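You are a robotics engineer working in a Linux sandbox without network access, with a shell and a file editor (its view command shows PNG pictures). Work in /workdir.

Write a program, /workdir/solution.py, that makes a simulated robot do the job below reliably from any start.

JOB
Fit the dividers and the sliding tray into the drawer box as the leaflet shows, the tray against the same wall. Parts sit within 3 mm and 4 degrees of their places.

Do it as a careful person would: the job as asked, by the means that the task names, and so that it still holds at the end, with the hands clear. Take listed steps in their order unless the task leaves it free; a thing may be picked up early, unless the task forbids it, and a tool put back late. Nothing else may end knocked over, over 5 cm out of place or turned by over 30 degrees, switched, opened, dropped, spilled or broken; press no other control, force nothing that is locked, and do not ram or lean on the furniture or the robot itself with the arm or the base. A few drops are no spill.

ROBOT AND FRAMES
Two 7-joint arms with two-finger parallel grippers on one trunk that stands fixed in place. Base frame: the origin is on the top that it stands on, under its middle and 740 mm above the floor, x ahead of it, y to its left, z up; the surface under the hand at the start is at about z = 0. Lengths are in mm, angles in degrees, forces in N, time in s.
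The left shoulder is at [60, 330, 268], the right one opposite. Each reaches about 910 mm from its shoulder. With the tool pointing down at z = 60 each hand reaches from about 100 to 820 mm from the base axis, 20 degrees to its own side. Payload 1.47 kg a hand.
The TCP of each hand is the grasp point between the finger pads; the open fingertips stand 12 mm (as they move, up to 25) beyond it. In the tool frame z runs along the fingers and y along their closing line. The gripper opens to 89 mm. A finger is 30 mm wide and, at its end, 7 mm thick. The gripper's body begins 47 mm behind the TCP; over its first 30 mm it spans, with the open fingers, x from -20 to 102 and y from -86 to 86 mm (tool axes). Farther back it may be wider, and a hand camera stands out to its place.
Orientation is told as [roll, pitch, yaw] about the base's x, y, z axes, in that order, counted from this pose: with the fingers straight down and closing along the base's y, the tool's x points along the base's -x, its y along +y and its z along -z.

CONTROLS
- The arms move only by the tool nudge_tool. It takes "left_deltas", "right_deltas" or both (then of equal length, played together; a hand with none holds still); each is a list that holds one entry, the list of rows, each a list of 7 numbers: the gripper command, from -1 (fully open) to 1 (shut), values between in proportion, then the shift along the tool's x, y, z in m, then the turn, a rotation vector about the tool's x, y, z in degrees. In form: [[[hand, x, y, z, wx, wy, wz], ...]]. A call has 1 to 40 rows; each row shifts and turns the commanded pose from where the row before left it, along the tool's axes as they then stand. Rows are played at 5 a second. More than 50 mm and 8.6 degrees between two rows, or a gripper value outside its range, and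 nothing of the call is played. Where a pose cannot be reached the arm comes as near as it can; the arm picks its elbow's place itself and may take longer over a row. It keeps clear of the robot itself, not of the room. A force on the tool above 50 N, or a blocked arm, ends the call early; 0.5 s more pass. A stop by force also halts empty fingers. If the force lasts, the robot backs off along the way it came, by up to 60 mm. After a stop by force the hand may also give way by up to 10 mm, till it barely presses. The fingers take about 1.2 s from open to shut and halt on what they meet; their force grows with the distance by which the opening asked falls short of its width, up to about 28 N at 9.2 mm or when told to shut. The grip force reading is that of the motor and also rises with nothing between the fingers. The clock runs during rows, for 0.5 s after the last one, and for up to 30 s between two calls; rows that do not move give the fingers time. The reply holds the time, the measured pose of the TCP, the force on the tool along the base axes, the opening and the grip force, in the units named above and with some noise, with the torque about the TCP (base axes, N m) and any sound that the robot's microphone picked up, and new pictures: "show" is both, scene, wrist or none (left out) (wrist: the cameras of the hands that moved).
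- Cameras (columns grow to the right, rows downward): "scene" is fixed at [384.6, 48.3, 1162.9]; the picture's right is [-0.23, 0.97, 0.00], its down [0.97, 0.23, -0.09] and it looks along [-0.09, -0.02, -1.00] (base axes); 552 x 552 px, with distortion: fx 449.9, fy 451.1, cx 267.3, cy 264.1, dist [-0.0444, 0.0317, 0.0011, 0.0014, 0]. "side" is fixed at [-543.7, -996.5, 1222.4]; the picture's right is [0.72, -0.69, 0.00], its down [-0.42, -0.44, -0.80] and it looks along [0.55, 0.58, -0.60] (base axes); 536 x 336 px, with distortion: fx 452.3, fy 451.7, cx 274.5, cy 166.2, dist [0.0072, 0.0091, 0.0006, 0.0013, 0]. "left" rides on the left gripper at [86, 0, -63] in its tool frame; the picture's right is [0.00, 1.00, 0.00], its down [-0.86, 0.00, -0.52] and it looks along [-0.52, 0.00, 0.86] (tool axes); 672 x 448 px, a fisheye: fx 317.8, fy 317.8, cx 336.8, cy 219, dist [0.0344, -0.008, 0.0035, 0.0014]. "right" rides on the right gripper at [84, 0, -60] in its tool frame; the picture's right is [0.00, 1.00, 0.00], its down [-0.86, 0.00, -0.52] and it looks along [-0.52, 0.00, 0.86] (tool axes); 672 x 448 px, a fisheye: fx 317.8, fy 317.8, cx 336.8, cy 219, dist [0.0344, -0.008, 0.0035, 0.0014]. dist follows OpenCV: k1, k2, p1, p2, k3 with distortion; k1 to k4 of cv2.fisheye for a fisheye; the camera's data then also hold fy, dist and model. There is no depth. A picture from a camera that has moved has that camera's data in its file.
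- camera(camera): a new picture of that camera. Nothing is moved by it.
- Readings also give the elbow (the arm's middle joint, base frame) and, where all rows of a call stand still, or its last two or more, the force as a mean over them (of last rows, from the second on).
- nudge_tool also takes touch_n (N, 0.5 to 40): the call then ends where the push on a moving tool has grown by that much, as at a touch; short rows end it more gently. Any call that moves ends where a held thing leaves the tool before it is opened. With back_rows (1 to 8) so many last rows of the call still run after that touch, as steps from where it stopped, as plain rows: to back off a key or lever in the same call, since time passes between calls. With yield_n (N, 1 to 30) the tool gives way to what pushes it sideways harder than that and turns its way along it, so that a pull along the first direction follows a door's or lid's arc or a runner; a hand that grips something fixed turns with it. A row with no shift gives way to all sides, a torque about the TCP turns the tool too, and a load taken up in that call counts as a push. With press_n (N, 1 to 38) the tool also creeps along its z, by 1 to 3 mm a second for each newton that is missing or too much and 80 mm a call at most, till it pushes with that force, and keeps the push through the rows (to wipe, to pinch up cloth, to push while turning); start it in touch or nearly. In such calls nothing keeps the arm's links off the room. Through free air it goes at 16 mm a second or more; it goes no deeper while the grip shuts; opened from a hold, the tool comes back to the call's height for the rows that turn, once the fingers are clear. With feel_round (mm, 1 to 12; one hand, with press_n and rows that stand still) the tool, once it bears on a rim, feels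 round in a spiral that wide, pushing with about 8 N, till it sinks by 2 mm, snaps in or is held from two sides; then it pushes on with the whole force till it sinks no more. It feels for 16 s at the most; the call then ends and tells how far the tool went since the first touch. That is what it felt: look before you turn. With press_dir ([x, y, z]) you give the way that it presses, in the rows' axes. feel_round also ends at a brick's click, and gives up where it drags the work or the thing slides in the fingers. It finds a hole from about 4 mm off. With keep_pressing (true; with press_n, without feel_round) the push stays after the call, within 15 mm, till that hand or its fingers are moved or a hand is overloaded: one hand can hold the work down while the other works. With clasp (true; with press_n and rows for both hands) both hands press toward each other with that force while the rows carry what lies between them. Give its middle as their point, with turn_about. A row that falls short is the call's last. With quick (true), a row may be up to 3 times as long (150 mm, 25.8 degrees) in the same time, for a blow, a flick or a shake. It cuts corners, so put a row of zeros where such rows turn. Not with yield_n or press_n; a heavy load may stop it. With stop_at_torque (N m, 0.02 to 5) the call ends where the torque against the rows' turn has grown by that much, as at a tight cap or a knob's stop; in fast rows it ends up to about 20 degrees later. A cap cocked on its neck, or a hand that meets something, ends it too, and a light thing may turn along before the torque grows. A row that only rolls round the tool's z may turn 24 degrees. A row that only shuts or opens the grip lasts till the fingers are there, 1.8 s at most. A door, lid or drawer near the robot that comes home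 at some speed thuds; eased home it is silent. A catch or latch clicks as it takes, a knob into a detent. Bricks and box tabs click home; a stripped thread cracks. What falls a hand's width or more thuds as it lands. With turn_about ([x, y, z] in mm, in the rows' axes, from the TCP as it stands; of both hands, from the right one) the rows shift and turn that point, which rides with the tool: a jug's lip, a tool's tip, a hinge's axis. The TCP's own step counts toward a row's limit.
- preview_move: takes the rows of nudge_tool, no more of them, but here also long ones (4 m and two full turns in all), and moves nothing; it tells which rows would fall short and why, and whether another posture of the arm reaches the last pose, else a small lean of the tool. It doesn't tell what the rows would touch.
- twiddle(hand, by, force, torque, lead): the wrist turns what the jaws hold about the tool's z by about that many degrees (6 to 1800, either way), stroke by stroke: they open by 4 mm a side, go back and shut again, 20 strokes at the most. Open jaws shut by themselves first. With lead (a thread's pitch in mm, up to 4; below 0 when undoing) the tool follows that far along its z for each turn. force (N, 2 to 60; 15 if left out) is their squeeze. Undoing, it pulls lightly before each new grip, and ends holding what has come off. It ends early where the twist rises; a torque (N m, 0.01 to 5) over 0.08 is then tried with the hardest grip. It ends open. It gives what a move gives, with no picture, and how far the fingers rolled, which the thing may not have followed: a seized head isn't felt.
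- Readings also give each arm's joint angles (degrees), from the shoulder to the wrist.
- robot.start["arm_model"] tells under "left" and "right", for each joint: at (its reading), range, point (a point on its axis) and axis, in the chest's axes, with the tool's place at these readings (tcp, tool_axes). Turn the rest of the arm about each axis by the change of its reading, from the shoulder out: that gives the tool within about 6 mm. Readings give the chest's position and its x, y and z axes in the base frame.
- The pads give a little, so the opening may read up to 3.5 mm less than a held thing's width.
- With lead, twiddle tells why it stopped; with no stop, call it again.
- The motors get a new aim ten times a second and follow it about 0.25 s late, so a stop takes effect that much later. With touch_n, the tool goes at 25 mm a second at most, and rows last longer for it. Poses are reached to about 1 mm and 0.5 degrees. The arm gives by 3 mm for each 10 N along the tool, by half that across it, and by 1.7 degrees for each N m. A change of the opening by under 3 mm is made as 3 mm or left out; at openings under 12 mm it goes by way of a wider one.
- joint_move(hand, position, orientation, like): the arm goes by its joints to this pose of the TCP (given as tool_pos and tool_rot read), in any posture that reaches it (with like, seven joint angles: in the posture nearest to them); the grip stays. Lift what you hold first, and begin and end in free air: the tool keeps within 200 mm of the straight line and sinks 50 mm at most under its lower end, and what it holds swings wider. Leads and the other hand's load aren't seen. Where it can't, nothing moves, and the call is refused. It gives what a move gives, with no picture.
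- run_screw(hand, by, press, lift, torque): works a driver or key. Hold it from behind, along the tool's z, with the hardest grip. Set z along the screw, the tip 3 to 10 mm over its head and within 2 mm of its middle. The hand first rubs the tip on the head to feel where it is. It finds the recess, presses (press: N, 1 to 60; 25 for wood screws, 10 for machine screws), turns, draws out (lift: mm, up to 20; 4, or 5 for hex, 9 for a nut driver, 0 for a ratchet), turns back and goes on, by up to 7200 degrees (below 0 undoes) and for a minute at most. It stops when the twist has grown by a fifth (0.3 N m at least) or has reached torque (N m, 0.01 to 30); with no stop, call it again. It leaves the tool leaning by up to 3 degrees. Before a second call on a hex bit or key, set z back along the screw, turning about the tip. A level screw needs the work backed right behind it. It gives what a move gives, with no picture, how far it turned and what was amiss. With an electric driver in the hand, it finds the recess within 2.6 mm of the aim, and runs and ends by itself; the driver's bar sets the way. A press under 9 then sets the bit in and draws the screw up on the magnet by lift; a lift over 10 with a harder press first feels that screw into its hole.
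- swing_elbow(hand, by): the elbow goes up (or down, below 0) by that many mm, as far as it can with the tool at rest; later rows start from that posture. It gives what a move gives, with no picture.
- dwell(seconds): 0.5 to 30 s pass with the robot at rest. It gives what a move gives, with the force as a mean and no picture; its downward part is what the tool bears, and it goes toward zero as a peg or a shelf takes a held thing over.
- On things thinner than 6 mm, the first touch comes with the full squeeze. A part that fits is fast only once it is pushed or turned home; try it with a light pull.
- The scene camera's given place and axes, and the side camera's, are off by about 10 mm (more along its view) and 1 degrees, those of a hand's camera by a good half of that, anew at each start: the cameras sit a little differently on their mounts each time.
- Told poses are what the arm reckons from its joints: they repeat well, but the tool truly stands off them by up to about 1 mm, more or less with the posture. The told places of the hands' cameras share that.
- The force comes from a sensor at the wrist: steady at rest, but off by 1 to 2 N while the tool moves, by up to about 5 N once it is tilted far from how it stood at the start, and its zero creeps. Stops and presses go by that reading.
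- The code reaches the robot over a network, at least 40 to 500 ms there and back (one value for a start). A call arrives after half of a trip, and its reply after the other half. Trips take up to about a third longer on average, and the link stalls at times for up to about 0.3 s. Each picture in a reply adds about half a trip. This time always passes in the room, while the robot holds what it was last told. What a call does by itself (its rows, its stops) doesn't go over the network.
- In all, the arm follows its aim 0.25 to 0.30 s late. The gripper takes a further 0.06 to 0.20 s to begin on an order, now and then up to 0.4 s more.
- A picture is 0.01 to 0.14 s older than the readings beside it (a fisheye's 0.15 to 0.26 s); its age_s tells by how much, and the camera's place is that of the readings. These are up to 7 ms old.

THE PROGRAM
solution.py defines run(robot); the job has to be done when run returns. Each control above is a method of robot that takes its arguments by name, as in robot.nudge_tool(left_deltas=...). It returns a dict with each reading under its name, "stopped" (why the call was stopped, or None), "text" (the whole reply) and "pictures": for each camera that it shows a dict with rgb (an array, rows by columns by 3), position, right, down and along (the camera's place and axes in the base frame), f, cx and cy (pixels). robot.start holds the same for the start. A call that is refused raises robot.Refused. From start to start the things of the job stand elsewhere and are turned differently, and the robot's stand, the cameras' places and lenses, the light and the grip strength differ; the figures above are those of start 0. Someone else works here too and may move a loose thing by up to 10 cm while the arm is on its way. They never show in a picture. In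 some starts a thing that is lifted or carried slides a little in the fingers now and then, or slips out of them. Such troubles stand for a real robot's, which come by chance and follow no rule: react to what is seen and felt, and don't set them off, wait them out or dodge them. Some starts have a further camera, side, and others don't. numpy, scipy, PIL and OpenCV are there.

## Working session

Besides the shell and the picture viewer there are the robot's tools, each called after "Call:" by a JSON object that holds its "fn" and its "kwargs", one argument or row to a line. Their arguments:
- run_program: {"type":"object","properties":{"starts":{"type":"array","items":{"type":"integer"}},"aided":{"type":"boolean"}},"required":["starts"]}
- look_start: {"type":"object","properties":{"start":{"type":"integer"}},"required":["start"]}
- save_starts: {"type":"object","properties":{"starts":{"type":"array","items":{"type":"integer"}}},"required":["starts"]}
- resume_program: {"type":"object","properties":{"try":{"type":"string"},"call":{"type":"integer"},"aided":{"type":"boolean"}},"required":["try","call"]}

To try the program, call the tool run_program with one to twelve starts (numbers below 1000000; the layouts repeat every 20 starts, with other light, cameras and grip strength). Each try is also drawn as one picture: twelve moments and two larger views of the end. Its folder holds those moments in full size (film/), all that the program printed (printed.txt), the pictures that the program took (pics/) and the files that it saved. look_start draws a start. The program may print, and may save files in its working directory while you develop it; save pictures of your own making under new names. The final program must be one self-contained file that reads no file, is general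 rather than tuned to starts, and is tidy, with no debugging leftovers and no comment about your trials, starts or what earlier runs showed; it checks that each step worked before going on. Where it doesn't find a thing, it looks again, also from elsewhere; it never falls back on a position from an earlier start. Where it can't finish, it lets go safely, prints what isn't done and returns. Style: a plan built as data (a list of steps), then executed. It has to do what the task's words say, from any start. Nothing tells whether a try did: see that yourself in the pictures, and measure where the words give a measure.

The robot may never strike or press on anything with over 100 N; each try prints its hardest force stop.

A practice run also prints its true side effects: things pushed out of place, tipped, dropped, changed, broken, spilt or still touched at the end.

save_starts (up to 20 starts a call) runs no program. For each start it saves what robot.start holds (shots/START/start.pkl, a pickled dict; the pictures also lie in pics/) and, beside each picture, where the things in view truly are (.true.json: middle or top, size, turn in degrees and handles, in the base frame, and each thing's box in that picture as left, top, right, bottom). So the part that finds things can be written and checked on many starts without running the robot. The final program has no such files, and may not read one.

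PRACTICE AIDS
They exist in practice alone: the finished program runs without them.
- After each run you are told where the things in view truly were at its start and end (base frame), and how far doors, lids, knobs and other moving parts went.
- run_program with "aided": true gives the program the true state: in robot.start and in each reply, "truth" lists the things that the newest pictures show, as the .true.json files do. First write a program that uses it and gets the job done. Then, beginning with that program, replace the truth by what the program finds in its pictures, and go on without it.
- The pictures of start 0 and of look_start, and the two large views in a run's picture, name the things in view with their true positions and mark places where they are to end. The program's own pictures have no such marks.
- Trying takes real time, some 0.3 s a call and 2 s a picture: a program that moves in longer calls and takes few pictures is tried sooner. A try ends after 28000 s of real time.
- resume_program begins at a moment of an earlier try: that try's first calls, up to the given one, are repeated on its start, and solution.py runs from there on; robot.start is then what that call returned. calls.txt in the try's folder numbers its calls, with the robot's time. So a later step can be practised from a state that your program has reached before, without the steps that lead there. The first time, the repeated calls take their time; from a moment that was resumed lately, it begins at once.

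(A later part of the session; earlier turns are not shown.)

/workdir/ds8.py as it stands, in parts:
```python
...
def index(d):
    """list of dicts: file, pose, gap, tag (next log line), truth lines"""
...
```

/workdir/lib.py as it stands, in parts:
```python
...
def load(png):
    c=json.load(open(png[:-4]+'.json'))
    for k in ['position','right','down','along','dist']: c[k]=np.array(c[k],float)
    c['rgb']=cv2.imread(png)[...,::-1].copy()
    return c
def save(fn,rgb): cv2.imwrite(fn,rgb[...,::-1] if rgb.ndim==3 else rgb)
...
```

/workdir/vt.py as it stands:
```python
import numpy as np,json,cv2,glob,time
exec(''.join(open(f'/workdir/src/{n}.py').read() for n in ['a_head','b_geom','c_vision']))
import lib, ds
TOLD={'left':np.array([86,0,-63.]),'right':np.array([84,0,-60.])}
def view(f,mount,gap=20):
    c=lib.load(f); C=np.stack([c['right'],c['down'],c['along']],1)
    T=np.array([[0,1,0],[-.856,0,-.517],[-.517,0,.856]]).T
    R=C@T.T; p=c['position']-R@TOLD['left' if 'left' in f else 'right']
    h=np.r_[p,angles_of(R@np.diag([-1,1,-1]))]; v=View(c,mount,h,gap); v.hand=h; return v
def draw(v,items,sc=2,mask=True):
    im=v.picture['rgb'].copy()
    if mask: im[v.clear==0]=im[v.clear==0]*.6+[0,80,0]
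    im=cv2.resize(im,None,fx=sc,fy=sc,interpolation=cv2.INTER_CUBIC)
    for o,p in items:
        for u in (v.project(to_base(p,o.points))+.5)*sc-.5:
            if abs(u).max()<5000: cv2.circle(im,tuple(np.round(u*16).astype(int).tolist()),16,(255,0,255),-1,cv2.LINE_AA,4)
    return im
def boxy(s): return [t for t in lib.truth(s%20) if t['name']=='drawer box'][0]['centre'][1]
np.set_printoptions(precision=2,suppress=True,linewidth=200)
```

```bash
cd /workdir && grep -h -E "^TRAY" runs/011_start1{05,09,10}/log.txt | cut -c1-140; awk '/=== step 6/,/=== step 7/' runs/011_start110/log.txt | grep -v "^  \." | grep -E "host|TROUBLE|close|held" | cut -c1-140;  awk '/=== step 7/,/TROUBLE/' runs/011_start109/log.txt | grep -E "SNAG|bearing|held|host" | cut -c1-130 | head -16;  awk '/=== step 6/,/TROUBLE/' runs/011_start105/log.txt | tail -6 | cut -c1-150
cat > t11.py <<'EOF'
from ds8 import *
from PIL import Image
ims=[]
I=index('runs/011_start110'); S=[o for o in I if o['step']==6 and o['next'].startswith('host') and o['gap']>3]; ims.append(S[0])
I=index('runs/011_start109'); S=[o for o in I if o['step']==8 and o['next'].startswith('host') and o['gap']>3]; ims+= [S[-1],I[-1],I[-2]]
ims=[lib.load(o['file'])['rgb'] for o in ims]
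Image.fromarray(np.concatenate([np.concatenate(ims[i:i+2],1) for i in (0,2)],0)).save('tmp/a.png')
EOF
python3 t11.py
```

```text
TRAY [381.77 162.06 101.3    0.     0.    -0.03] 0.99 1.00 [ 0.58 -0.41  0.3   0.    0.    0.16]
TRAY [383.92 159.65 101.64   0.     0.     0.17] 1.00 1.00 [ 2.86 -3.02  0.64  0.    0.    0.29]
TRAY [381.23 111.42 101.74   0.     0.     0.24] 1.00 1.00 [ 0.4  -0.46  0.74  0.    0.    0.11]
TRAY [378.92 114.62 101.74   0.     0.     0.19] 0.03 0.90 [-1.92  2.97  0.74  0.    0.    0.05]
TRAY [382.92  62.49 101.21   0.     0.     0.05] 1.00 1.00 [ 1.31 -0.15  0.21  0.    0.   -0.02]
TRAY [383.31  59.04 101.22   0.     0.     0.72] 1.00 1.00 [ 1.91 -3.58  0.22  0.    0.    0.59]
=== step 6 Step(part=Part(name='sliding tray', length=234.0, width=104.0, height=36.0, play=2.0), host='box', place=(0.0, 88.0, 0.0))
close [ 371.4  -270.69   48.      0.      0.    180.1 ] 0.88 0.83 [-0.26 -0.45  0.    0.    0.    0.02]
held [ 371.4  -270.75   48.      0.      0.    180.26] 0.98 0.50 [ 0.   -0.06  0.    0.    0.    0.16] [  0.42 -47.75  -1.6    0.     0.    
TRUE held sliding tray [  0.07 -48.   -19.3 ] hold [  0.42 -47.75  -1.6    0.     0.     0.16] -90.00 0
TRUE host drawer box [371.0, -26.0, 62.0] -90.00
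host box [354.72 -27.7  102.68   0.     0.     0.04] 0.70 0.10 [-26.7   -2.18  -1.32   0.     0.    -0.05]
TROUBLE the box is not where it was
close [ 371.59 -270.48   48.      0.      0.    180.12] 0.89 0.85 [ 0.2  -0.33  0.    0.    0.    0.06]
held [ 371.59 -271.25   48.      0.      0.    180.22] 0.98 0.50 [ 0.   -0.78  0.    0.    0.    0.09] [  0.59 -47.65  -0.7   -0.    -0.2   
TRUE held sliding tray [  0.98 -48.1  -18.55] hold [  0.59 -47.65  -0.7   -0.    -0.2    0.32] -90.00 0
TRUE host drawer box [371.0, -26.0, 62.0] -90.00
host box [354.58 -27.43 102.72   0.     0.    -0.13] 0.70 0.18 [-26.84  -1.91  -1.28   0.     0.    -0.23]
TROUBLE the box is not where it was
close [ 371.46 -270.66   48.      0.      0.    180.  ] 0.46 0.87 [-0.13 -0.48  0.    0.    0.   -0.03]
TROUBLE the sliding tray is no longer where it was
close [ 371.47 -270.61   48.      0.      0.    180.01] 0.89 0.87 [-0.16 -0.3   0.    0.    0.   -0.02]
held [ 371.47 -270.31   48.      0.      0.    180.04] 0.97 0.50 [0.   0.29 0.   0.   0.   0.03] [  0.13 -48.09  -0.6    0.     0.     0.04]
TRUE held sliding tray [  0.33 -48.1  -18.45] hold [  0.13 -48.09  -0.6    0.     0.     0.04] -90.00 0
TRUE host drawer box [371.0, -26.0, 62.0] -90.00
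host box [381.35 -27.1  102.78   0.     0.     0.04] 0.70 0.64 [-0.06 -1.58 -1.22  0.    0.   -0.06]
host box [381.73 -25.36 103.77   0.     0.     0.08] 1.00 0.66 [ 0.37  1.74 -0.23  0.    0.    0.04]
=== step 7 Step(part=Part(name='tray divider', length=93.0, width=6.0, height=30.0, play=0.6), host='tray', place=(-58.5, 0.0, 90.0))
=== step 7 Step(part=Part(name='tray divider', length=93.0, width=6.0, height=30.0, play=0.6), host='tray', place=(-58.5, 0.0, 90.
held [ 301.86 -314.3    42.      0.      0.    180.05] 1.00 1.00 [1.3  0.36 0.   0.   0.   0.13] [-1.78  0.1  -2.49 -0.1   0.3   0
TRUE host sliding tray [381.0, 112.0, 83.0] -90.00
TRUE held tray divider [  0.11  -0.65 -17.7 ] hold [-1.78  0.1  -2.49 -0.1   0.3   0.05] 90.00 1
TRUE host drawer box [371.0, 24.0, 62.0] -90.00
host tray [381.01 111.26 101.23   0.     0.     0.26] 0.87 1.00 [-0.22 -0.15  0.23  0.    0.    0.03]
bearing [-0.09  0.3   1.3 ] [-0.01 -0.03 -0.01]
SNAG tray divider (-58.5, 0.0, 90.0) -0.01 [0.45 0.81] 0.58 -1.10
bearing [-0.29  0.9   0.7 ] [-0.02  0.06 -0.02]
SNAG tray divider (-58.5, 0.0, 90.0) -0.30 [-0.23 -0.2 ] -1.51 -0.11
bearing [ 0.2  0.4 -0.1] [-0.02  0.03 -0.01]
SNAG tray divider (-58.5, 0.0, 90.0) 0.34 [-0.73 -0.71] 0.00 -0.61
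bearing [-0.6  0.7  1.4] [ 0.02  0.06 -0.03]
SNAG tray divider (-58.5, 0.0, 90.0) -0.82 [-1.73 -1.38] -0.58 -0.40
bearing [-0.31 -0.08  2.5 ] [ 0.01  0.03 -0.  ]
SNAG tray divider (-58.5, 0.0, 90.0) -0.64 [1.82 1.36] -0.13 0.41
  . r [ 399.01 -218.4   194.      0.      0.    179.81] err [ 0.49 -0.3  -0.4   0.3   0.2  -0.11] f [-0.1  0.7 -1. ] [-0.09 -0.02 -0.02] gap 22.80 t 6
  . r [ 399.01 -218.4   103.      0.      0.    179.81] err [-0.21  0.7   0.   -0.3  -0.1  -0.11] f [ 0.   0.7 -0.7] [-0.1  -0.01 -0.02] gap 22.80 t 6
close [ 370.99 -170.26   48.      0.      0.    179.82] 0.88 0.83 [ 0.18 -0.35  0.    0.    0.    0.02]
  . r [ 370.84 -218.26   79.89    0.      0.    179.82] err [-0.34  0.06  0.01  0.2   0.   -0.12] f [ 0.1  0.5 -0.6] [-0.06  0.01 -0.03] gap 22.80 t 6
  . r [ 370.67 -218.23   48.89    0.1     0.    179.76] err [ 0.53  0.43 24.31  0.   -0.1  -0.06] f [-0.4  0.6  0. ] [-0.08 -0.01 -0.03] gap 22.80 t 6
TROUBLE the fingers landed on something at the sliding tray
```

View /workdir/tmp/a.png

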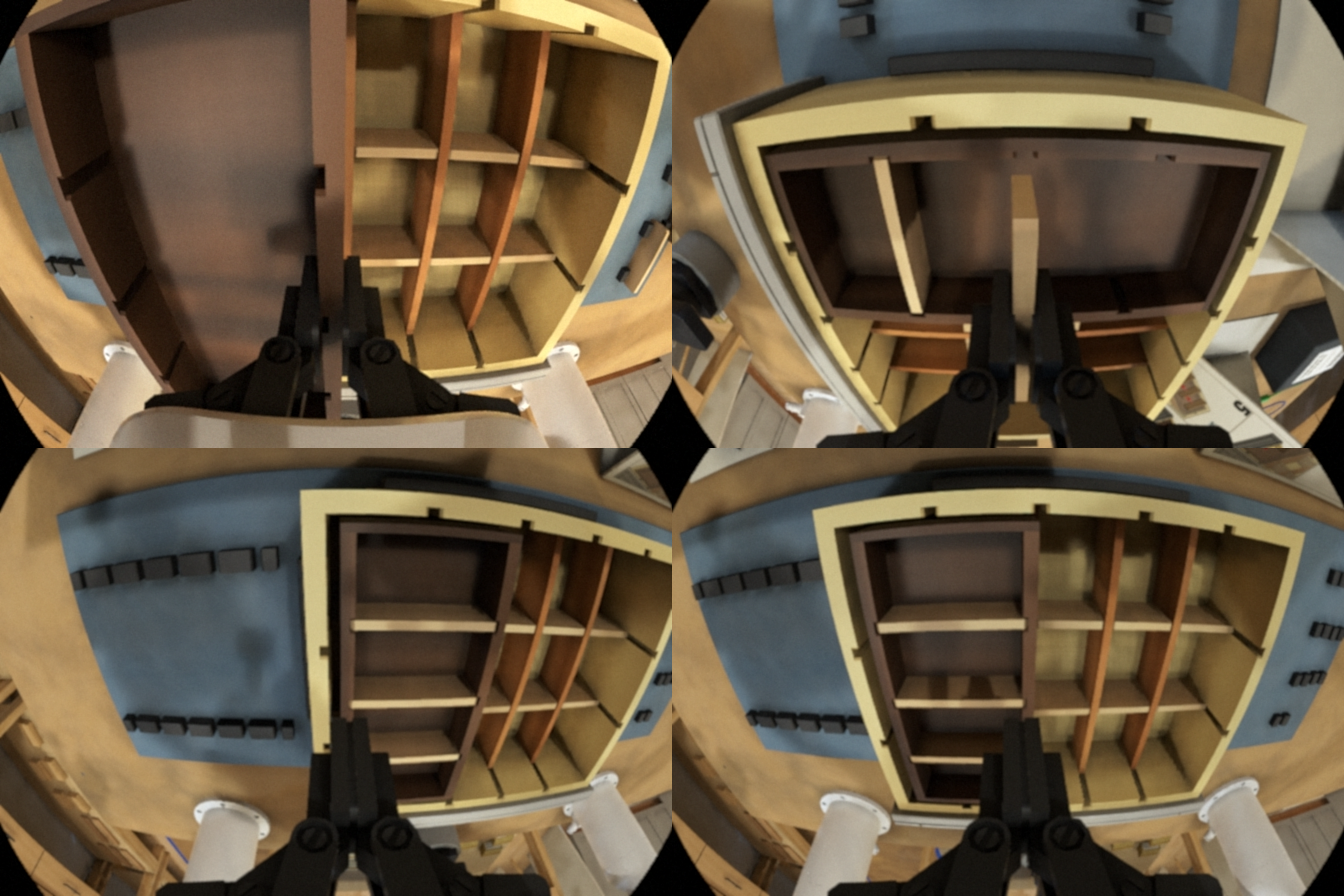

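```bash
cd /workdir && grep -B22 -A3 "TROUBLE the left hand was" runs/011_start101/log.txt | grep -v "^    cross" | cut -c1-175; awk '/=== step 6/,/=== step 7/' runs/011_start105/log.txt | grep -E "^close|^    slid" | head -6 | cut -c1-120
```

```text
TROUBLE the cross divider does not go down
  . l [381.6  -60.7  185.93  -0.1    0.2  180.1 ] err [ 0.7   1.6  -0.53 -0.1   0.   -0.1 ] f [-0.3  0.  -0.6] [-0.01 -0.03  0.  ] gap 6.10 t 260.60  
  . l [371.4  219.92 185.93   0.2    0.05 179.96] err [-0.9   0.98 -1.03  0.1   0.05  0.04] f [-0.2 -0.4 -0.2] [ 0.05 -0.02  0.  ] gap 6.10 t 263.40  
  . l [371.4  219.92  91.93   0.2    0.05 179.96] err [-0.2  -0.12 -0.53  0.    0.05  0.04] f [-0.1  0.1 -0.5] [-0.01  0.    0.  ] gap 6.10 t 265.40  
  . l [371.3  219.86  68.66   0.2    0.08 179.98] err [-0.3  -0.26 14.74  0.    0.02  0.02] f [-0.1  0.1 -0.3] [ 0.   -0.01 -0.01] gap 6.10 t 267.10  stopped in row 4 (left ha
  . l [371.  219.6  83.4   0.2   0.1 180. ] err [ 0.1  0.1 -0.1  0.   0.   0. ] f [0.  0.1 0. ] [-0.01  0.01  0.  ] gap 13.90 t 269.00  
  . l [371.05 219.65 274.     0.2    0.1  180.  ] err [ 0.35  0.95 -0.7   0.1   0.1   0.  ] f [ 0.3 -0.4 -0.1] [ 0.06  0.06 -0.01] gap 13.90 t 270.90  
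  . l [441.49 262.85 274.     0.     0.   179.98] err [ 0.91  0.85 -1.    0.3  -0.1   0.02] f [-0.1  0.1  0.1] [-0.01  0.01  0.  ] gap 13.90 t 272.70 PIC 
  . l [441.53 382.85 274.     0.     0.   179.98] err [ 0.27  0.35 -0.2   0.2   0.    0.02] f [-0.1 -0.3  0.1] [ 0.05 -0.01  0.  ] gap 13.90 t 274.80 PIC 
  . l [402.77 228.7  194.     0.     0.   179.91] err [-0.27 -0.3  -0.2  -0.1  -0.1   0.09] f [ 0.  -0.2 -0.2] [0.02 0.   0.  ] gap 13.90 t 277.30  
  . l [402.77 228.7  112.     0.     0.   179.91] err [-0.07  0.1   0.    0.1  -0.1   0.09] f [ 0.  -0.3  0. ] [0.05 0.02 0.  ] gap 13.90 t 279.10 PIC 
close [371.55 220.37  57.     0.     0.   179.88] 1.00 1.00 [-0.1  -0.02  0.    0.    0.   -0.03]
  . l [371.55 220.37  88.94   0.     0.   179.88] err [ 0.15 -0.07 -0.04  0.1  -0.1   0.12] f [ 0.5 -0.1 -0.1] [0.01 0.07 0.  ] gap 13.90 t 280.70  
  . l [371.63 220.33  68.96   0.05  -0.05 179.94] err [-0.33  0.17  1.74  0.05 -0.05  0.06] f [ 0.1 -0.1  0.4] [ 0.03  0.01 -0.01] gap 13.90 t 282.60  stopped in row 5 (left h
TROUBLE the left hand was stopped
  . l [371.3 220.5 274.    0.1  -0.1 180. ] err [-0.5  0.2  0.5  0.   0.1  0. ] f [-0.3  0.2  0.3] [-0.03 -0.03  0.  ] gap 13.90 t 284.80  
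  . l [441.49 262.85 274.     0.     0.   179.98] err [ 0.51 -0.35 -0.2   0.1  -0.1   0.02] f [-0.1  0.  -0.2] [0. 0. 0.] gap 13.90 t 286.70 PIC 
  . l [441.53 382.85 274.     0.     0.   179.98] err [ 0.17 -0.35 -0.4   0.1  -0.1   0.02] f [-0.2 -0.5  0.3] [ 0.07 -0.02 -0.01] gap 13.90 t 288.90 PIC 
    sliding tray [ 370.8  -169.91   47.58    0.      0.     -0.19] 0.97 0.79 0.8353701 False
    sliding tray [ 430.68 -170.03   47.06    0.      0.     -0.16] 0.75 0.22 0.83120614 True
    sliding tray [ 307.37 -169.61   47.32    0.      0.     -0.23] 0.72 0.04 0.84933865 True
close [ 370.99 -170.26   48.      0.      0.    179.82] 0.88 0.83 [ 0.18 -0.35  0.    0.    0.    0.02]
    sliding tray [ 327.03 -152.24   47.85    0.      0.     -0.45] 0.91 0.70 0.8203038 False
    sliding tray [ 393.63 -152.77   47.74    0.      0.     -0.53] 0.64 0.11 0.8289414 True
```

```bash
cd /workdir && cat build.py && wc -l src/*.py && cat src/a_head.py src/b_geom.py
```

```text
import sys,glob
final='final' in sys.argv
out=''
for f in sorted(glob.glob('/workdir/src/[a-y]_*.py'))+([] if final else ['/workdir/src/z_dev.py']):
    out+=''.join(l for l in open(f) if not (final and l.rstrip().endswith('#dev')))
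open('/workdir/solution.py','w').write(out.rstrip()+'\n')
compile(out,'solution.py','exec'); print(len(out.split('\n')),'lines')
   40 src/a_head.py
  105 src/b_geom.py
  175 src/c_vision.py
  105 src/d_arm.py
  286 src/e_job.py
   37 src/z_dev.py
  748 total
"""Fit the dividers and the sliding tray into the drawer box, as the leaflet shows.

Lengths are in mm, angles in degrees. A pose is [x, y, z, roll, pitch, yaw] in the base frame: of
a hand's TCP, or of the middle of a thing's top. A part's own x runs along its length; a hand's own
x points away from its camera, its y along the closing line and its z from the fingers to the wrist.
"""
from collections import namedtuple

import cv2
import numpy as np
from scipy.ndimage import gaussian_filter, map_coordinates
from scipy.spatial.transform import Rotation
from scipy.special import expit

# ---------------------------------------------------------------- the kit and the plan

BOARD_TOP = 12.0
BOX_DEPTH, BOX_WIDTH, BOX_WALL, BOX_HEIGHT, BOX_FLOOR = 240.0, 280.0, 12.0, 92.0, 8.0
LONG_GROOVES = (-40.0, 40.0)
CROSS_GROOVES = (-84.0, -28.0, 28.0, 84.0)
TRAY_GROOVES = (-58.5, 0.0, 58.5)
TRAY_SIDE, TRAY_END, TRAY_FLOOR = 8.0, 5.0, 5.0

Part = namedtuple("Part", "name length width height play")
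LONG = Part("long divider", 288.0, 6.0, 45.0, 1.0)
CROSS = Part("cross divider", 248.0, 6.0, 45.0, 1.0)
TRAY = Part("sliding tray", 234.0, 104.0, 36.0, 2.0)
SHORT = Part("tray divider", 93.0, 6.0, 30.0, 0.6)

# The leaflet's steps. A place is (x, y, yaw) in the host: the box's x points to its back and its
# y to its left wall, as seen from the drawer front.
Step = namedtuple("Step", "part host place")
PLAN = [
    *[Step(LONG, "box", (x, 0.0, 90.0)) for x in LONG_GROOVES],
    *[Step(CROSS, "box", (0.0, y, 0.0)) for y in CROSS_GROOVES],
    Step(TRAY, "box", (0.0, (BOX_WIDTH - TRAY.width) / 2, 0.0)),
    *[Step(SHORT, "tray", (x, 0.0, 90.0)) for x in TRAY_GROOVES],
]
ATTEMPTS, OFFERS = 6, 10


# ---------------------------------------------------------------- geometry

UP = np.array([0.0, 0.0, 1.0])


def axes(angles):
    return Rotation.from_euler("xyz", angles, degrees=True).as_matrix()


def turn(vector):
    return Rotation.from_rotvec(vector, degrees=True).as_matrix()


def pose_of(x=0.0, y=0.0, z=0.0, roll=0.0, pitch=0.0, yaw=0.0):
    return np.array([x, y, z, roll, pitch, yaw], float)


def to_base(pose, points):
    return np.asarray(points, float) @ axes(pose[3:]).T + pose[:3]


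def to_local(pose, points):
    return (np.asarray(points, float) - pose[:3]) @ axes(pose[3:])


def angles_of(matrix):
    return Rotation.from_matrix(matrix).as_euler("xyz", degrees=True)


def compose(pose, local):
    return np.concatenate([to_base(pose, local[:3]), angles_of(axes(pose[3:]) @ axes(local[3:]))])


def relative(frame, pose):
    return np.concatenate([to_local(frame, pose[:3]), angles_of(axes(frame[3:]).T @ axes(pose[3:]))])


def inverse(pose):
    return relative(pose, pose_of())


def fold(angle, period=360.0):
    return (angle + period / 2) % period - period / 2


def at_height(pose, z):
    return pose + pose_of(z=z - pose[2])


class Outline:
    """Points on a thing's top edges, each with its edge's direction, brighter side and name."""

    def __init__(self, edges, spacing=4.0):
        rows, names = [], []
        for name, a, b, bright in edges:
            a, b, bright = (np.array([*v, 0.0][:3], float) for v in (a, b, bright))
            length = np.linalg.norm(b - a)
            count = max(3, int(length / spacing))
            rows += [(a + (b - a) * (i + 0.5) / count, (b - a) / length, bright) for i in range(count)]
            names += [name] * count
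        self.points, self.along, self.bright = (np.array(column) for column in zip(*rows))
        self.names = np.array(names)


def spans(half, gaps, margin=6.0):
    """The stretches from -half to half that keep clear of the gaps."""
    cuts = [-half] + [gap + side * margin for gap in gaps for side in (-1, 1)] + [half]
    return list(zip(cuts[::2], cuts[1::2]))


def box_outline():
    x, y, edges = BOX_DEPTH / 2, BOX_WIDTH / 2, []
    for s in (1, -1):
        edges += [("end", (s * x, a), (s * x, b), (s, 0)) for a, b in spans(y - 4, CROSS_GROOVES)]
        edges += [("side", (a, s * y), (b, s * y), (0, s)) for a, b in spans(x - 4, LONG_GROOVES)]
        edges += [("side", (4 - x, s * (y + BOX_WALL)), (x + 6, s * (y + BOX_WALL)), (0, -s))]
    return Outline(edges + [("end", (x + BOX_WALL, -y), (x + BOX_WALL, y), (-1, 0))], 5.0)


def tray_outline(outside):
    x, y, edges = TRAY.length / 2, TRAY.width / 2, []
    xi, yi = x - TRAY_END, y - TRAY_SIDE
    for s in (1, -1):
        edges += [("side", (a, s * yi), (b, s * yi), (0, s)) for a, b in spans(xi - 3, TRAY_GROOVES)]
        edges += [("end", (s * xi, 3 - yi), (s * xi, yi - 3), (s, 0))]
        if outside:
            edges += [("side", (2 - x, s * y), (x - 2, s * y), (0, -s)),
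                      ("end", (s * x, 2 - y), (s * x, y - 2), (-s, 0))]
    return Outline(edges)


def divider_outline(part):
    x, y, edges = part.length / 2, part.width / 2, []
    for s in (1, -1):
        edges += [("side", (a, s * y), (b, s * y), (0, -s))
                  for a, b in spans(x - 2, CROSS_GROOVES if part is LONG else ())]
        edges += [("end", (s * x, -y / 2), (s * x, y / 2), (-s, 0))]
    return Outline(edges)


BOX_RIM = box_outline()
TRAY_INSIDE = tray_outline(outside=False)
OUTLINES = {TRAY: tray_outline(outside=True), **{p: divider_outline(p) for p in (LONG, CROSS, SHORT)}}
```

```bash
cd /workdir && cat src/c_vision.py src/d_arm.py
```

```text
# ---------------------------------------------------------------- vision

MOUNT_DOUBT = np.array([6.0, 6.0, 10.0, 0.6, 0.6, 0.6])
Fit = namedtuple("Fit", "pose side end")


def fingertip(gap):
    """How far the fingertips stand beyond the TCP."""
    return 25.0 - 13.0 * (gap / 89.0) ** 2


class View:
    """A hand camera's picture; mount is the shared correction of that camera's told place."""

    def __init__(self, picture, mount, hand, gap):
        self.picture, self.mount = picture, mount
        u, _, vt = np.linalg.svd(np.stack([picture[k] for k in ("right", "down", "along")], 1))
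        self.told_axes, self.told_place = u @ vt, np.array(picture["position"], float)
        self.rgb = gaussian_filter(picture["rgb"].astype(np.float32), (0.6, 0.6, 0))
        tone = np.maximum(picture["rgb"] @ np.float32([0.9, 0.2, -0.3]), 0)
        self.light = gaussian_filter(tone ** 3, 0.6)  # edges are blurred evenly in light, not in tone
        self.tone = np.cbrt(self.light)
        self.clear = self._clear_of_hand(hand, gap)

    def _clear_of_hand(self, hand, gap):
        rows, columns = self.tone.shape
        clear = np.zeros((rows, columns), np.uint8)
        cv2.circle(clear, (round(self.picture["cx"]), round(self.picture["cy"])), 335, 1, -1)
        tip = -fingertip(gap) - 1
        profile = [(-1, tip), (10, tip), (17, -8), (22, 18), (-1, 44), (40 - gap / 4, 44)]
        for s in (1, -1):
            finger = np.array([(x, s * (gap / 2 + y), z) for y, z in profile for x in (-18, 18)])
            hull = cv2.convexHull(self.project(to_base(hand, finger)).astype(np.int32))
            cv2.fillConvexPoly(clear, hull, 0)
        clear[rows - 45:] = 0
        clear = cv2.erode(clear, np.ones((9, 9), np.uint8))
        clear[:3] = clear[:, :3] = clear[:, -3:] = 0
        return clear

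    def place(self):
        return self.told_place + self.told_axes @ self.mount[:3]

    def project(self, points):
        local = (points - self.place()) @ (self.told_axes @ turn(self.mount[3:]))
        radius = np.maximum(np.hypot(local[..., 0], local[..., 1]), 1e-9)
        angle = np.arctan2(radius, local[..., 2])
        scale = angle * np.polyval([*self.picture["dist"][::-1], 1.0], angle ** 2) / radius
        focal, middle = ([self.picture[k] for k in pair] for pair in (("f", "fy"), ("cx", "cy")))
        return local[..., :2] * scale[..., None] * focal + middle

    def shows(self, pixels):
        top = np.array(self.clear.shape[::-1]) - 1
        index = np.clip(np.round(pixels), 0, top).astype(int)
        return self.clear[index[..., 1], index[..., 0]] > 0

    def colours(self, points):
        pixels = self.project(points)
        index = np.round(pixels[self.shows(pixels)]).astype(int)
        return self.rgb[index[:, 1], index[:, 0]]

    def find_edges(self, outline, pose, reach):
        """Per outline point: the best dark-to-bright step within reach (px), its normal, and
        whether the point is in view and a step was found."""
        pixels = self.project(to_base(pose, outline.points))
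        along = self.project(to_base(pose, outline.points + outline.along)) - pixels
        along /= np.linalg.norm(along, axis=1, keepdims=True)
        normal = along[:, ::-1] * [-1, 1]
        bright = self.project(to_base(pose, outline.points + outline.bright)) - pixels
        normal *= np.sign((normal * bright).sum(1, keepdims=True))
        steps = np.arange(-reach - 1, reach + 1.01, 0.25)
        probe = pixels[:, None] + steps[:, None] * normal[:, None]
        light = sum(map_coordinates(self.light, (probe + k * along[:, None]).T[::-1], order=1, mode="nearest").T
                    for k in (-1, 0, 1)) / 3
        tone, each = np.cbrt(light), np.arange(len(pixels))
        contrast, slope = tone[:, 4:] - tone[:, :-4], light[:, 4:] - light[:, :-4]
        close = np.abs(np.arange(slope.shape[1]) - contrast.argmax(1)[:, None] - 2) <= 4
        peak = np.where(close, slope, -np.inf).argmax(1)
        inner = np.clip(peak, 2, slope.shape[1] - 3)
        before, top, after = (slope[each, inner + k] for k in (-2, 0, 2))
        offset = steps[inner + 2] + np.clip((before - after) / np.minimum(before - 2 * top + after, -1e-6) / 4, -0.5, 0.5)
        seen = self.shows(pixels)
        found = seen & (peak == inner) & (contrast[each, inner] > 1.5 + 0.012 * tone[each, inner])
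        return pixels + offset[:, None] * normal, normal, seen, found


def misses(view, outline, pose, edges):
    target, normal, _, found = edges
    return ((view.project(to_base(pose, outline.points[found])) - target[found]) * normal[found]).sum(1)


def agreement(views, outline, pose, within=1.0):
    """The share of the side points and of the end points in view that lie on a real edge."""
    seen, hit = [], []
    for view in views:
        edges = view.find_edges(outline, pose, 3)
        near = edges[3].copy()
        near[edges[3]] = np.abs(misses(view, outline, pose, edges)) < within
        seen.append(edges[2])
        hit.append(near)
    seen, hit = np.sum(seen, 0), np.sum(hit, 0)
    return [hit[outline.names == name].sum() / max(seen[outline.names == name].sum(), 2) for name in ("side", "end")]


def hue(views, outline, pose):
    """Green over red on the top that an outline bounds: lower for dark wood than for pale wood."""
    colours = np.concatenate([view.colours(to_base(pose, outline.points + 3 * outline.bright)) for view in views])
    return np.median((colours[:, 1] + 1) / (colours[:, 0] + 1)) if len(colours) else np.nan


def fit(views, outline, pose, doubt=(9, 9, 0, 0, 0, 5), reaches=(8, 5, 3, 2), sightings=None):
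    """Lay an outline on the edges in the views; the pose may change about as much as its doubt allows.
    With sightings (the pose as each view alone tells it) the camera's mount is corrected as well."""
    mount = views[0].mount
    values, prior = np.concatenate([pose, mount]), np.concatenate([pose, np.zeros(6)])
    doubt = np.concatenate([doubt, MOUNT_DOUBT * bool(sightings)])
    free = np.flatnonzero(doubt)

    def residuals(trial):
        mount[:] = trial[6:]
        return np.concatenate([misses(view, outline, trial[:6], e) for view, e in zip(views, edges)])

    for reach in reaches:
        if sightings:
            edges = [view.find_edges(outline, seen, 2) for view, seen in zip(views, sightings)]
        else:
            edges = [view.find_edges(outline, values[:6], reach) for view in views]
        slopes = np.stack([(residuals(values + 0.01 * np.eye(12)[i]) - residuals(values)) / 0.01 for i in free], 1)
        for scale in np.geomspace(reach, max(0.3, reach / 8), 6):
            miss = residuals(values)
            weighted = slopes.T / (scale ** 2 + miss ** 2) / 8
            values[free] -= np.linalg.solve(weighted @ slopes + np.diag(doubt[free] ** -2.0),
                                            weighted @ miss + (values - prior)[free] / doubt[free] ** 2)
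        mount[:], sightings = values[6:], None
    return Fit(values[:6], *agreement(views, outline, values[:6]))


def search(views, outline, centre, reach, yaws, count=1, cell=1.5, blur=1.0):
    """The best level poses of an outline at the height of centre, within reach (x, y) of it."""
    margin = int(np.linalg.norm(outline.points, axis=1).max() / cell) + 2
    xs, ys = (centre[k] + cell * np.arange(-int(reach[k] / cell) - margin, int(reach[k] / cell) + margin + 1) for k in (0, 1))
    grid = np.stack(np.broadcast_arrays(xs[:, None], ys[None], centre[2]), -1)
    field, cover = 0.0, 0.0
    for view in views:
        pixels = view.project(grid).astype(np.float32)
        flat = np.log(cv2.remap(view.tone, pixels[..., 0], pixels[..., 1], cv2.INTER_LINEAR) + 25)
        slope = np.stack(np.gradient(gaussian_filter(flat, blur / cell), cell), -1)
        shown = view.shows(pixels)[..., None]
        field = field + shown * slope / (np.linalg.norm(slope, axis=-1, keepdims=True) + 0.06 / blur)
        cover = cover + shown
    field = (field / np.maximum(cover, 1)).astype(np.float32)
    weights = sum(share * (outline.names == name) / (outline.names == name).sum() for name, share in (("side", 0.7), ("end", 0.3)))
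    best, best_yaw = -1.0, 0.0
    for yaw in yaws:
        rot = axes([0, 0, yaw])
        cells = np.round(outline.points @ rot.T / cell).astype(int) + margin
        template = np.zeros((2 * margin + 1, 2 * margin + 1, 2), np.float32)
        np.add.at(template, (cells[:, 0], cells[:, 1]), (outline.bright @ rot.T)[:, :2] * weights[:, None])
        score = cv2.matchTemplate(field, template, cv2.TM_CCORR)
        best, best_yaw = np.maximum(best, score), np.where(score > best, yaw, best_yaw)
    poses = []
    for _ in range(count):
        i, j = np.unravel_index(best.argmax(), best.shape)
        poses.append(np.array([xs[i + margin], ys[j + margin], centre[2], 0.0, 0.0, best_yaw[i, j]]))
        local = np.abs(to_local(poses[-1], grid[margin:-margin, margin:-margin]))
        best[(local[..., 0] < margin * cell / 2) & (local[..., 1] < 5)] = -1
    return poses


def locate(views, outline, centre, reach, yaws, doubt, rises=(0,), count=1, cell=1.5, blur=1.5):
    """Fits that start from the best places of a search at some heights, the most convincing first."""
    fits = [fit(views, outline, pose, doubt) for rise in rises
            for pose in search(views, outline, centre[:3] + rise * UP, reach, yaws, count, cell, blur)]
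    return sorted(fits, key=lambda f: -(f.side + f.end / 2))


# ---------------------------------------------------------------- arms

FULL_GAP = 88.8
TOOL_AXES = np.array([-1.0, 1.0, -1.0])


class Trouble(Exception):
    """An attempt went wrong; the step may be tried again."""


class Dropped(Trouble):
    pass


class Arm:
    """One arm. Its yaw runs from 0 to 360, with the last joint near its middle at 180."""

    def __init__(self, robot, name, side):
        self.robot, self.name, self.side = robot, name, side
        self.mount, self.eye, self.pale_hue = np.zeros(6), None, None
        self.grip, self.hold, self.origin = -1.0, None, None
        self.aim = pose_of(yaw=0.0 if side * robot.start[f"{name}_joint angles"][6] < 0 else 360.0)
        self.read(robot.start)
        self.aim = self.pose.copy()

    def read(self, reply):
        self.reply = reply
        self.pose = pose_of(*reply[f"{self.name}_tool_pos"], *reply[f"{self.name}_tool_rot"])
        self.pose[5] = self.aim[5] + fold(self.pose[5] - self.aim[5])
        self.gap = reply[f"{self.name}_finger_gap"]
        self.force, self.torque = (np.array(reply[f"{self.name}_{key}"], float) for key in ("force", "torque"))

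    def rows_to(self, goal, stride):
        way = goal - self.aim
        count = int(np.ceil(max(1, np.linalg.norm(way[:3]) / stride, np.abs(way[3:]).sum() / 8)))
        poses = [self.aim + way * i / count for i in range(count + 1)]
        steps = [relative(a, b) for a, b in zip(poses, poses[1:])]
        turns = Rotation.from_euler("xyz", [step[3:] for step in steps], degrees=True).as_rotvec(degrees=True)
        return [[self.grip, *(step[:3] * TOOL_AXES / 1000).tolist(), *(vector * TOOL_AXES).tolist()]
                for step, vector in zip(steps, turns)]

    def move(self, goal, stride=40.0, rest=1, touch=None, look=False):
        """Go straight to a pose. With touch (N) stop at a contact and tell whether there was one."""
        goal = np.concatenate([goal[:5], [goal[5] % 360]])
        rows = self.rows_to(goal, stride) + [[self.grip] + [0.0] * 6] * rest
        options, stop = {"touch_n": touch} if touch else {}, None
        while rows and not stop:
            batch, rows = rows[:40], rows[40:]
            reply = self.robot.nudge_tool(**{f"{self.name}_deltas": [batch]}, **options,
                                          show="wrist" if look and not rows else "none")
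            stop = reply["stopped"]
        self.aim = goal
        self.read(reply)
        log_move(self, goal, stop)  #dev
        self.aim = goal + (self.pose - goal) * (1.0 if stop else 0.5)  # the robot's own aim creeps
        touched = bool(stop and touch) and "measured" not in stop
        if self.hold is not None and (self.gap < 2.5 or "left the tool" in (stop or "")):
            self.hold = None
            raise Dropped("the part slipped out of the fingers")
        if stop and not touched:
            raise Trouble(f"the {self.name} hand was stopped")
        return touched

    def shift(self, z, **options):
        return self.move(self.aim + pose_of(z=z), **options)

    def settle(self, goal, along, across, lever=100.0, rounds=4):
        """Come down on a pose until it is met, sideways also as far out as lever. The joints stick
        in small steps, so each new approach starts from higher up."""
        for again in range(rounds):
            if again:
                self.shift(12, rest=0)
            self.move(goal)
            miss = relative(self.pose, goal)
            if abs(miss[0]) <= along and abs(miss[1]) + lever * abs(np.radians(miss[5])) <= across:
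                break

    def jaws(self, gap, **options):
        self.grip = float(np.clip(1 - 2 * gap / FULL_GAP, -1, 1))
        self.move(self.aim, rest=2, **options)

    def release(self, gap):
        self.hold = None
        self.jaws(gap)

    def travel(self, goal, height, stride=40.0, **options):
        """Rise to a height, cross at it, and come down on the goal."""
        height = max(height, goal[2])
        if self.aim[2] < height - 1:
            self.move(at_height(self.aim, height), stride=stride, rest=0)
        if goal[2] < height - 1:
            self.move(at_height(goal, height), stride=stride, rest=0)
        self.move(goal, stride=stride, **options)

    def view(self):
        return View(self.reply["pictures"][self.name], self.mount, self.pose, self.gap)

    def look_from(self, goal, height, **options):
        self.travel(goal, height, rest=2, look=True, **options)
        return self.view()

    def park(self):
        self.travel(pose_of(330, 460 * self.side, 300, yaw=180), 300)
```

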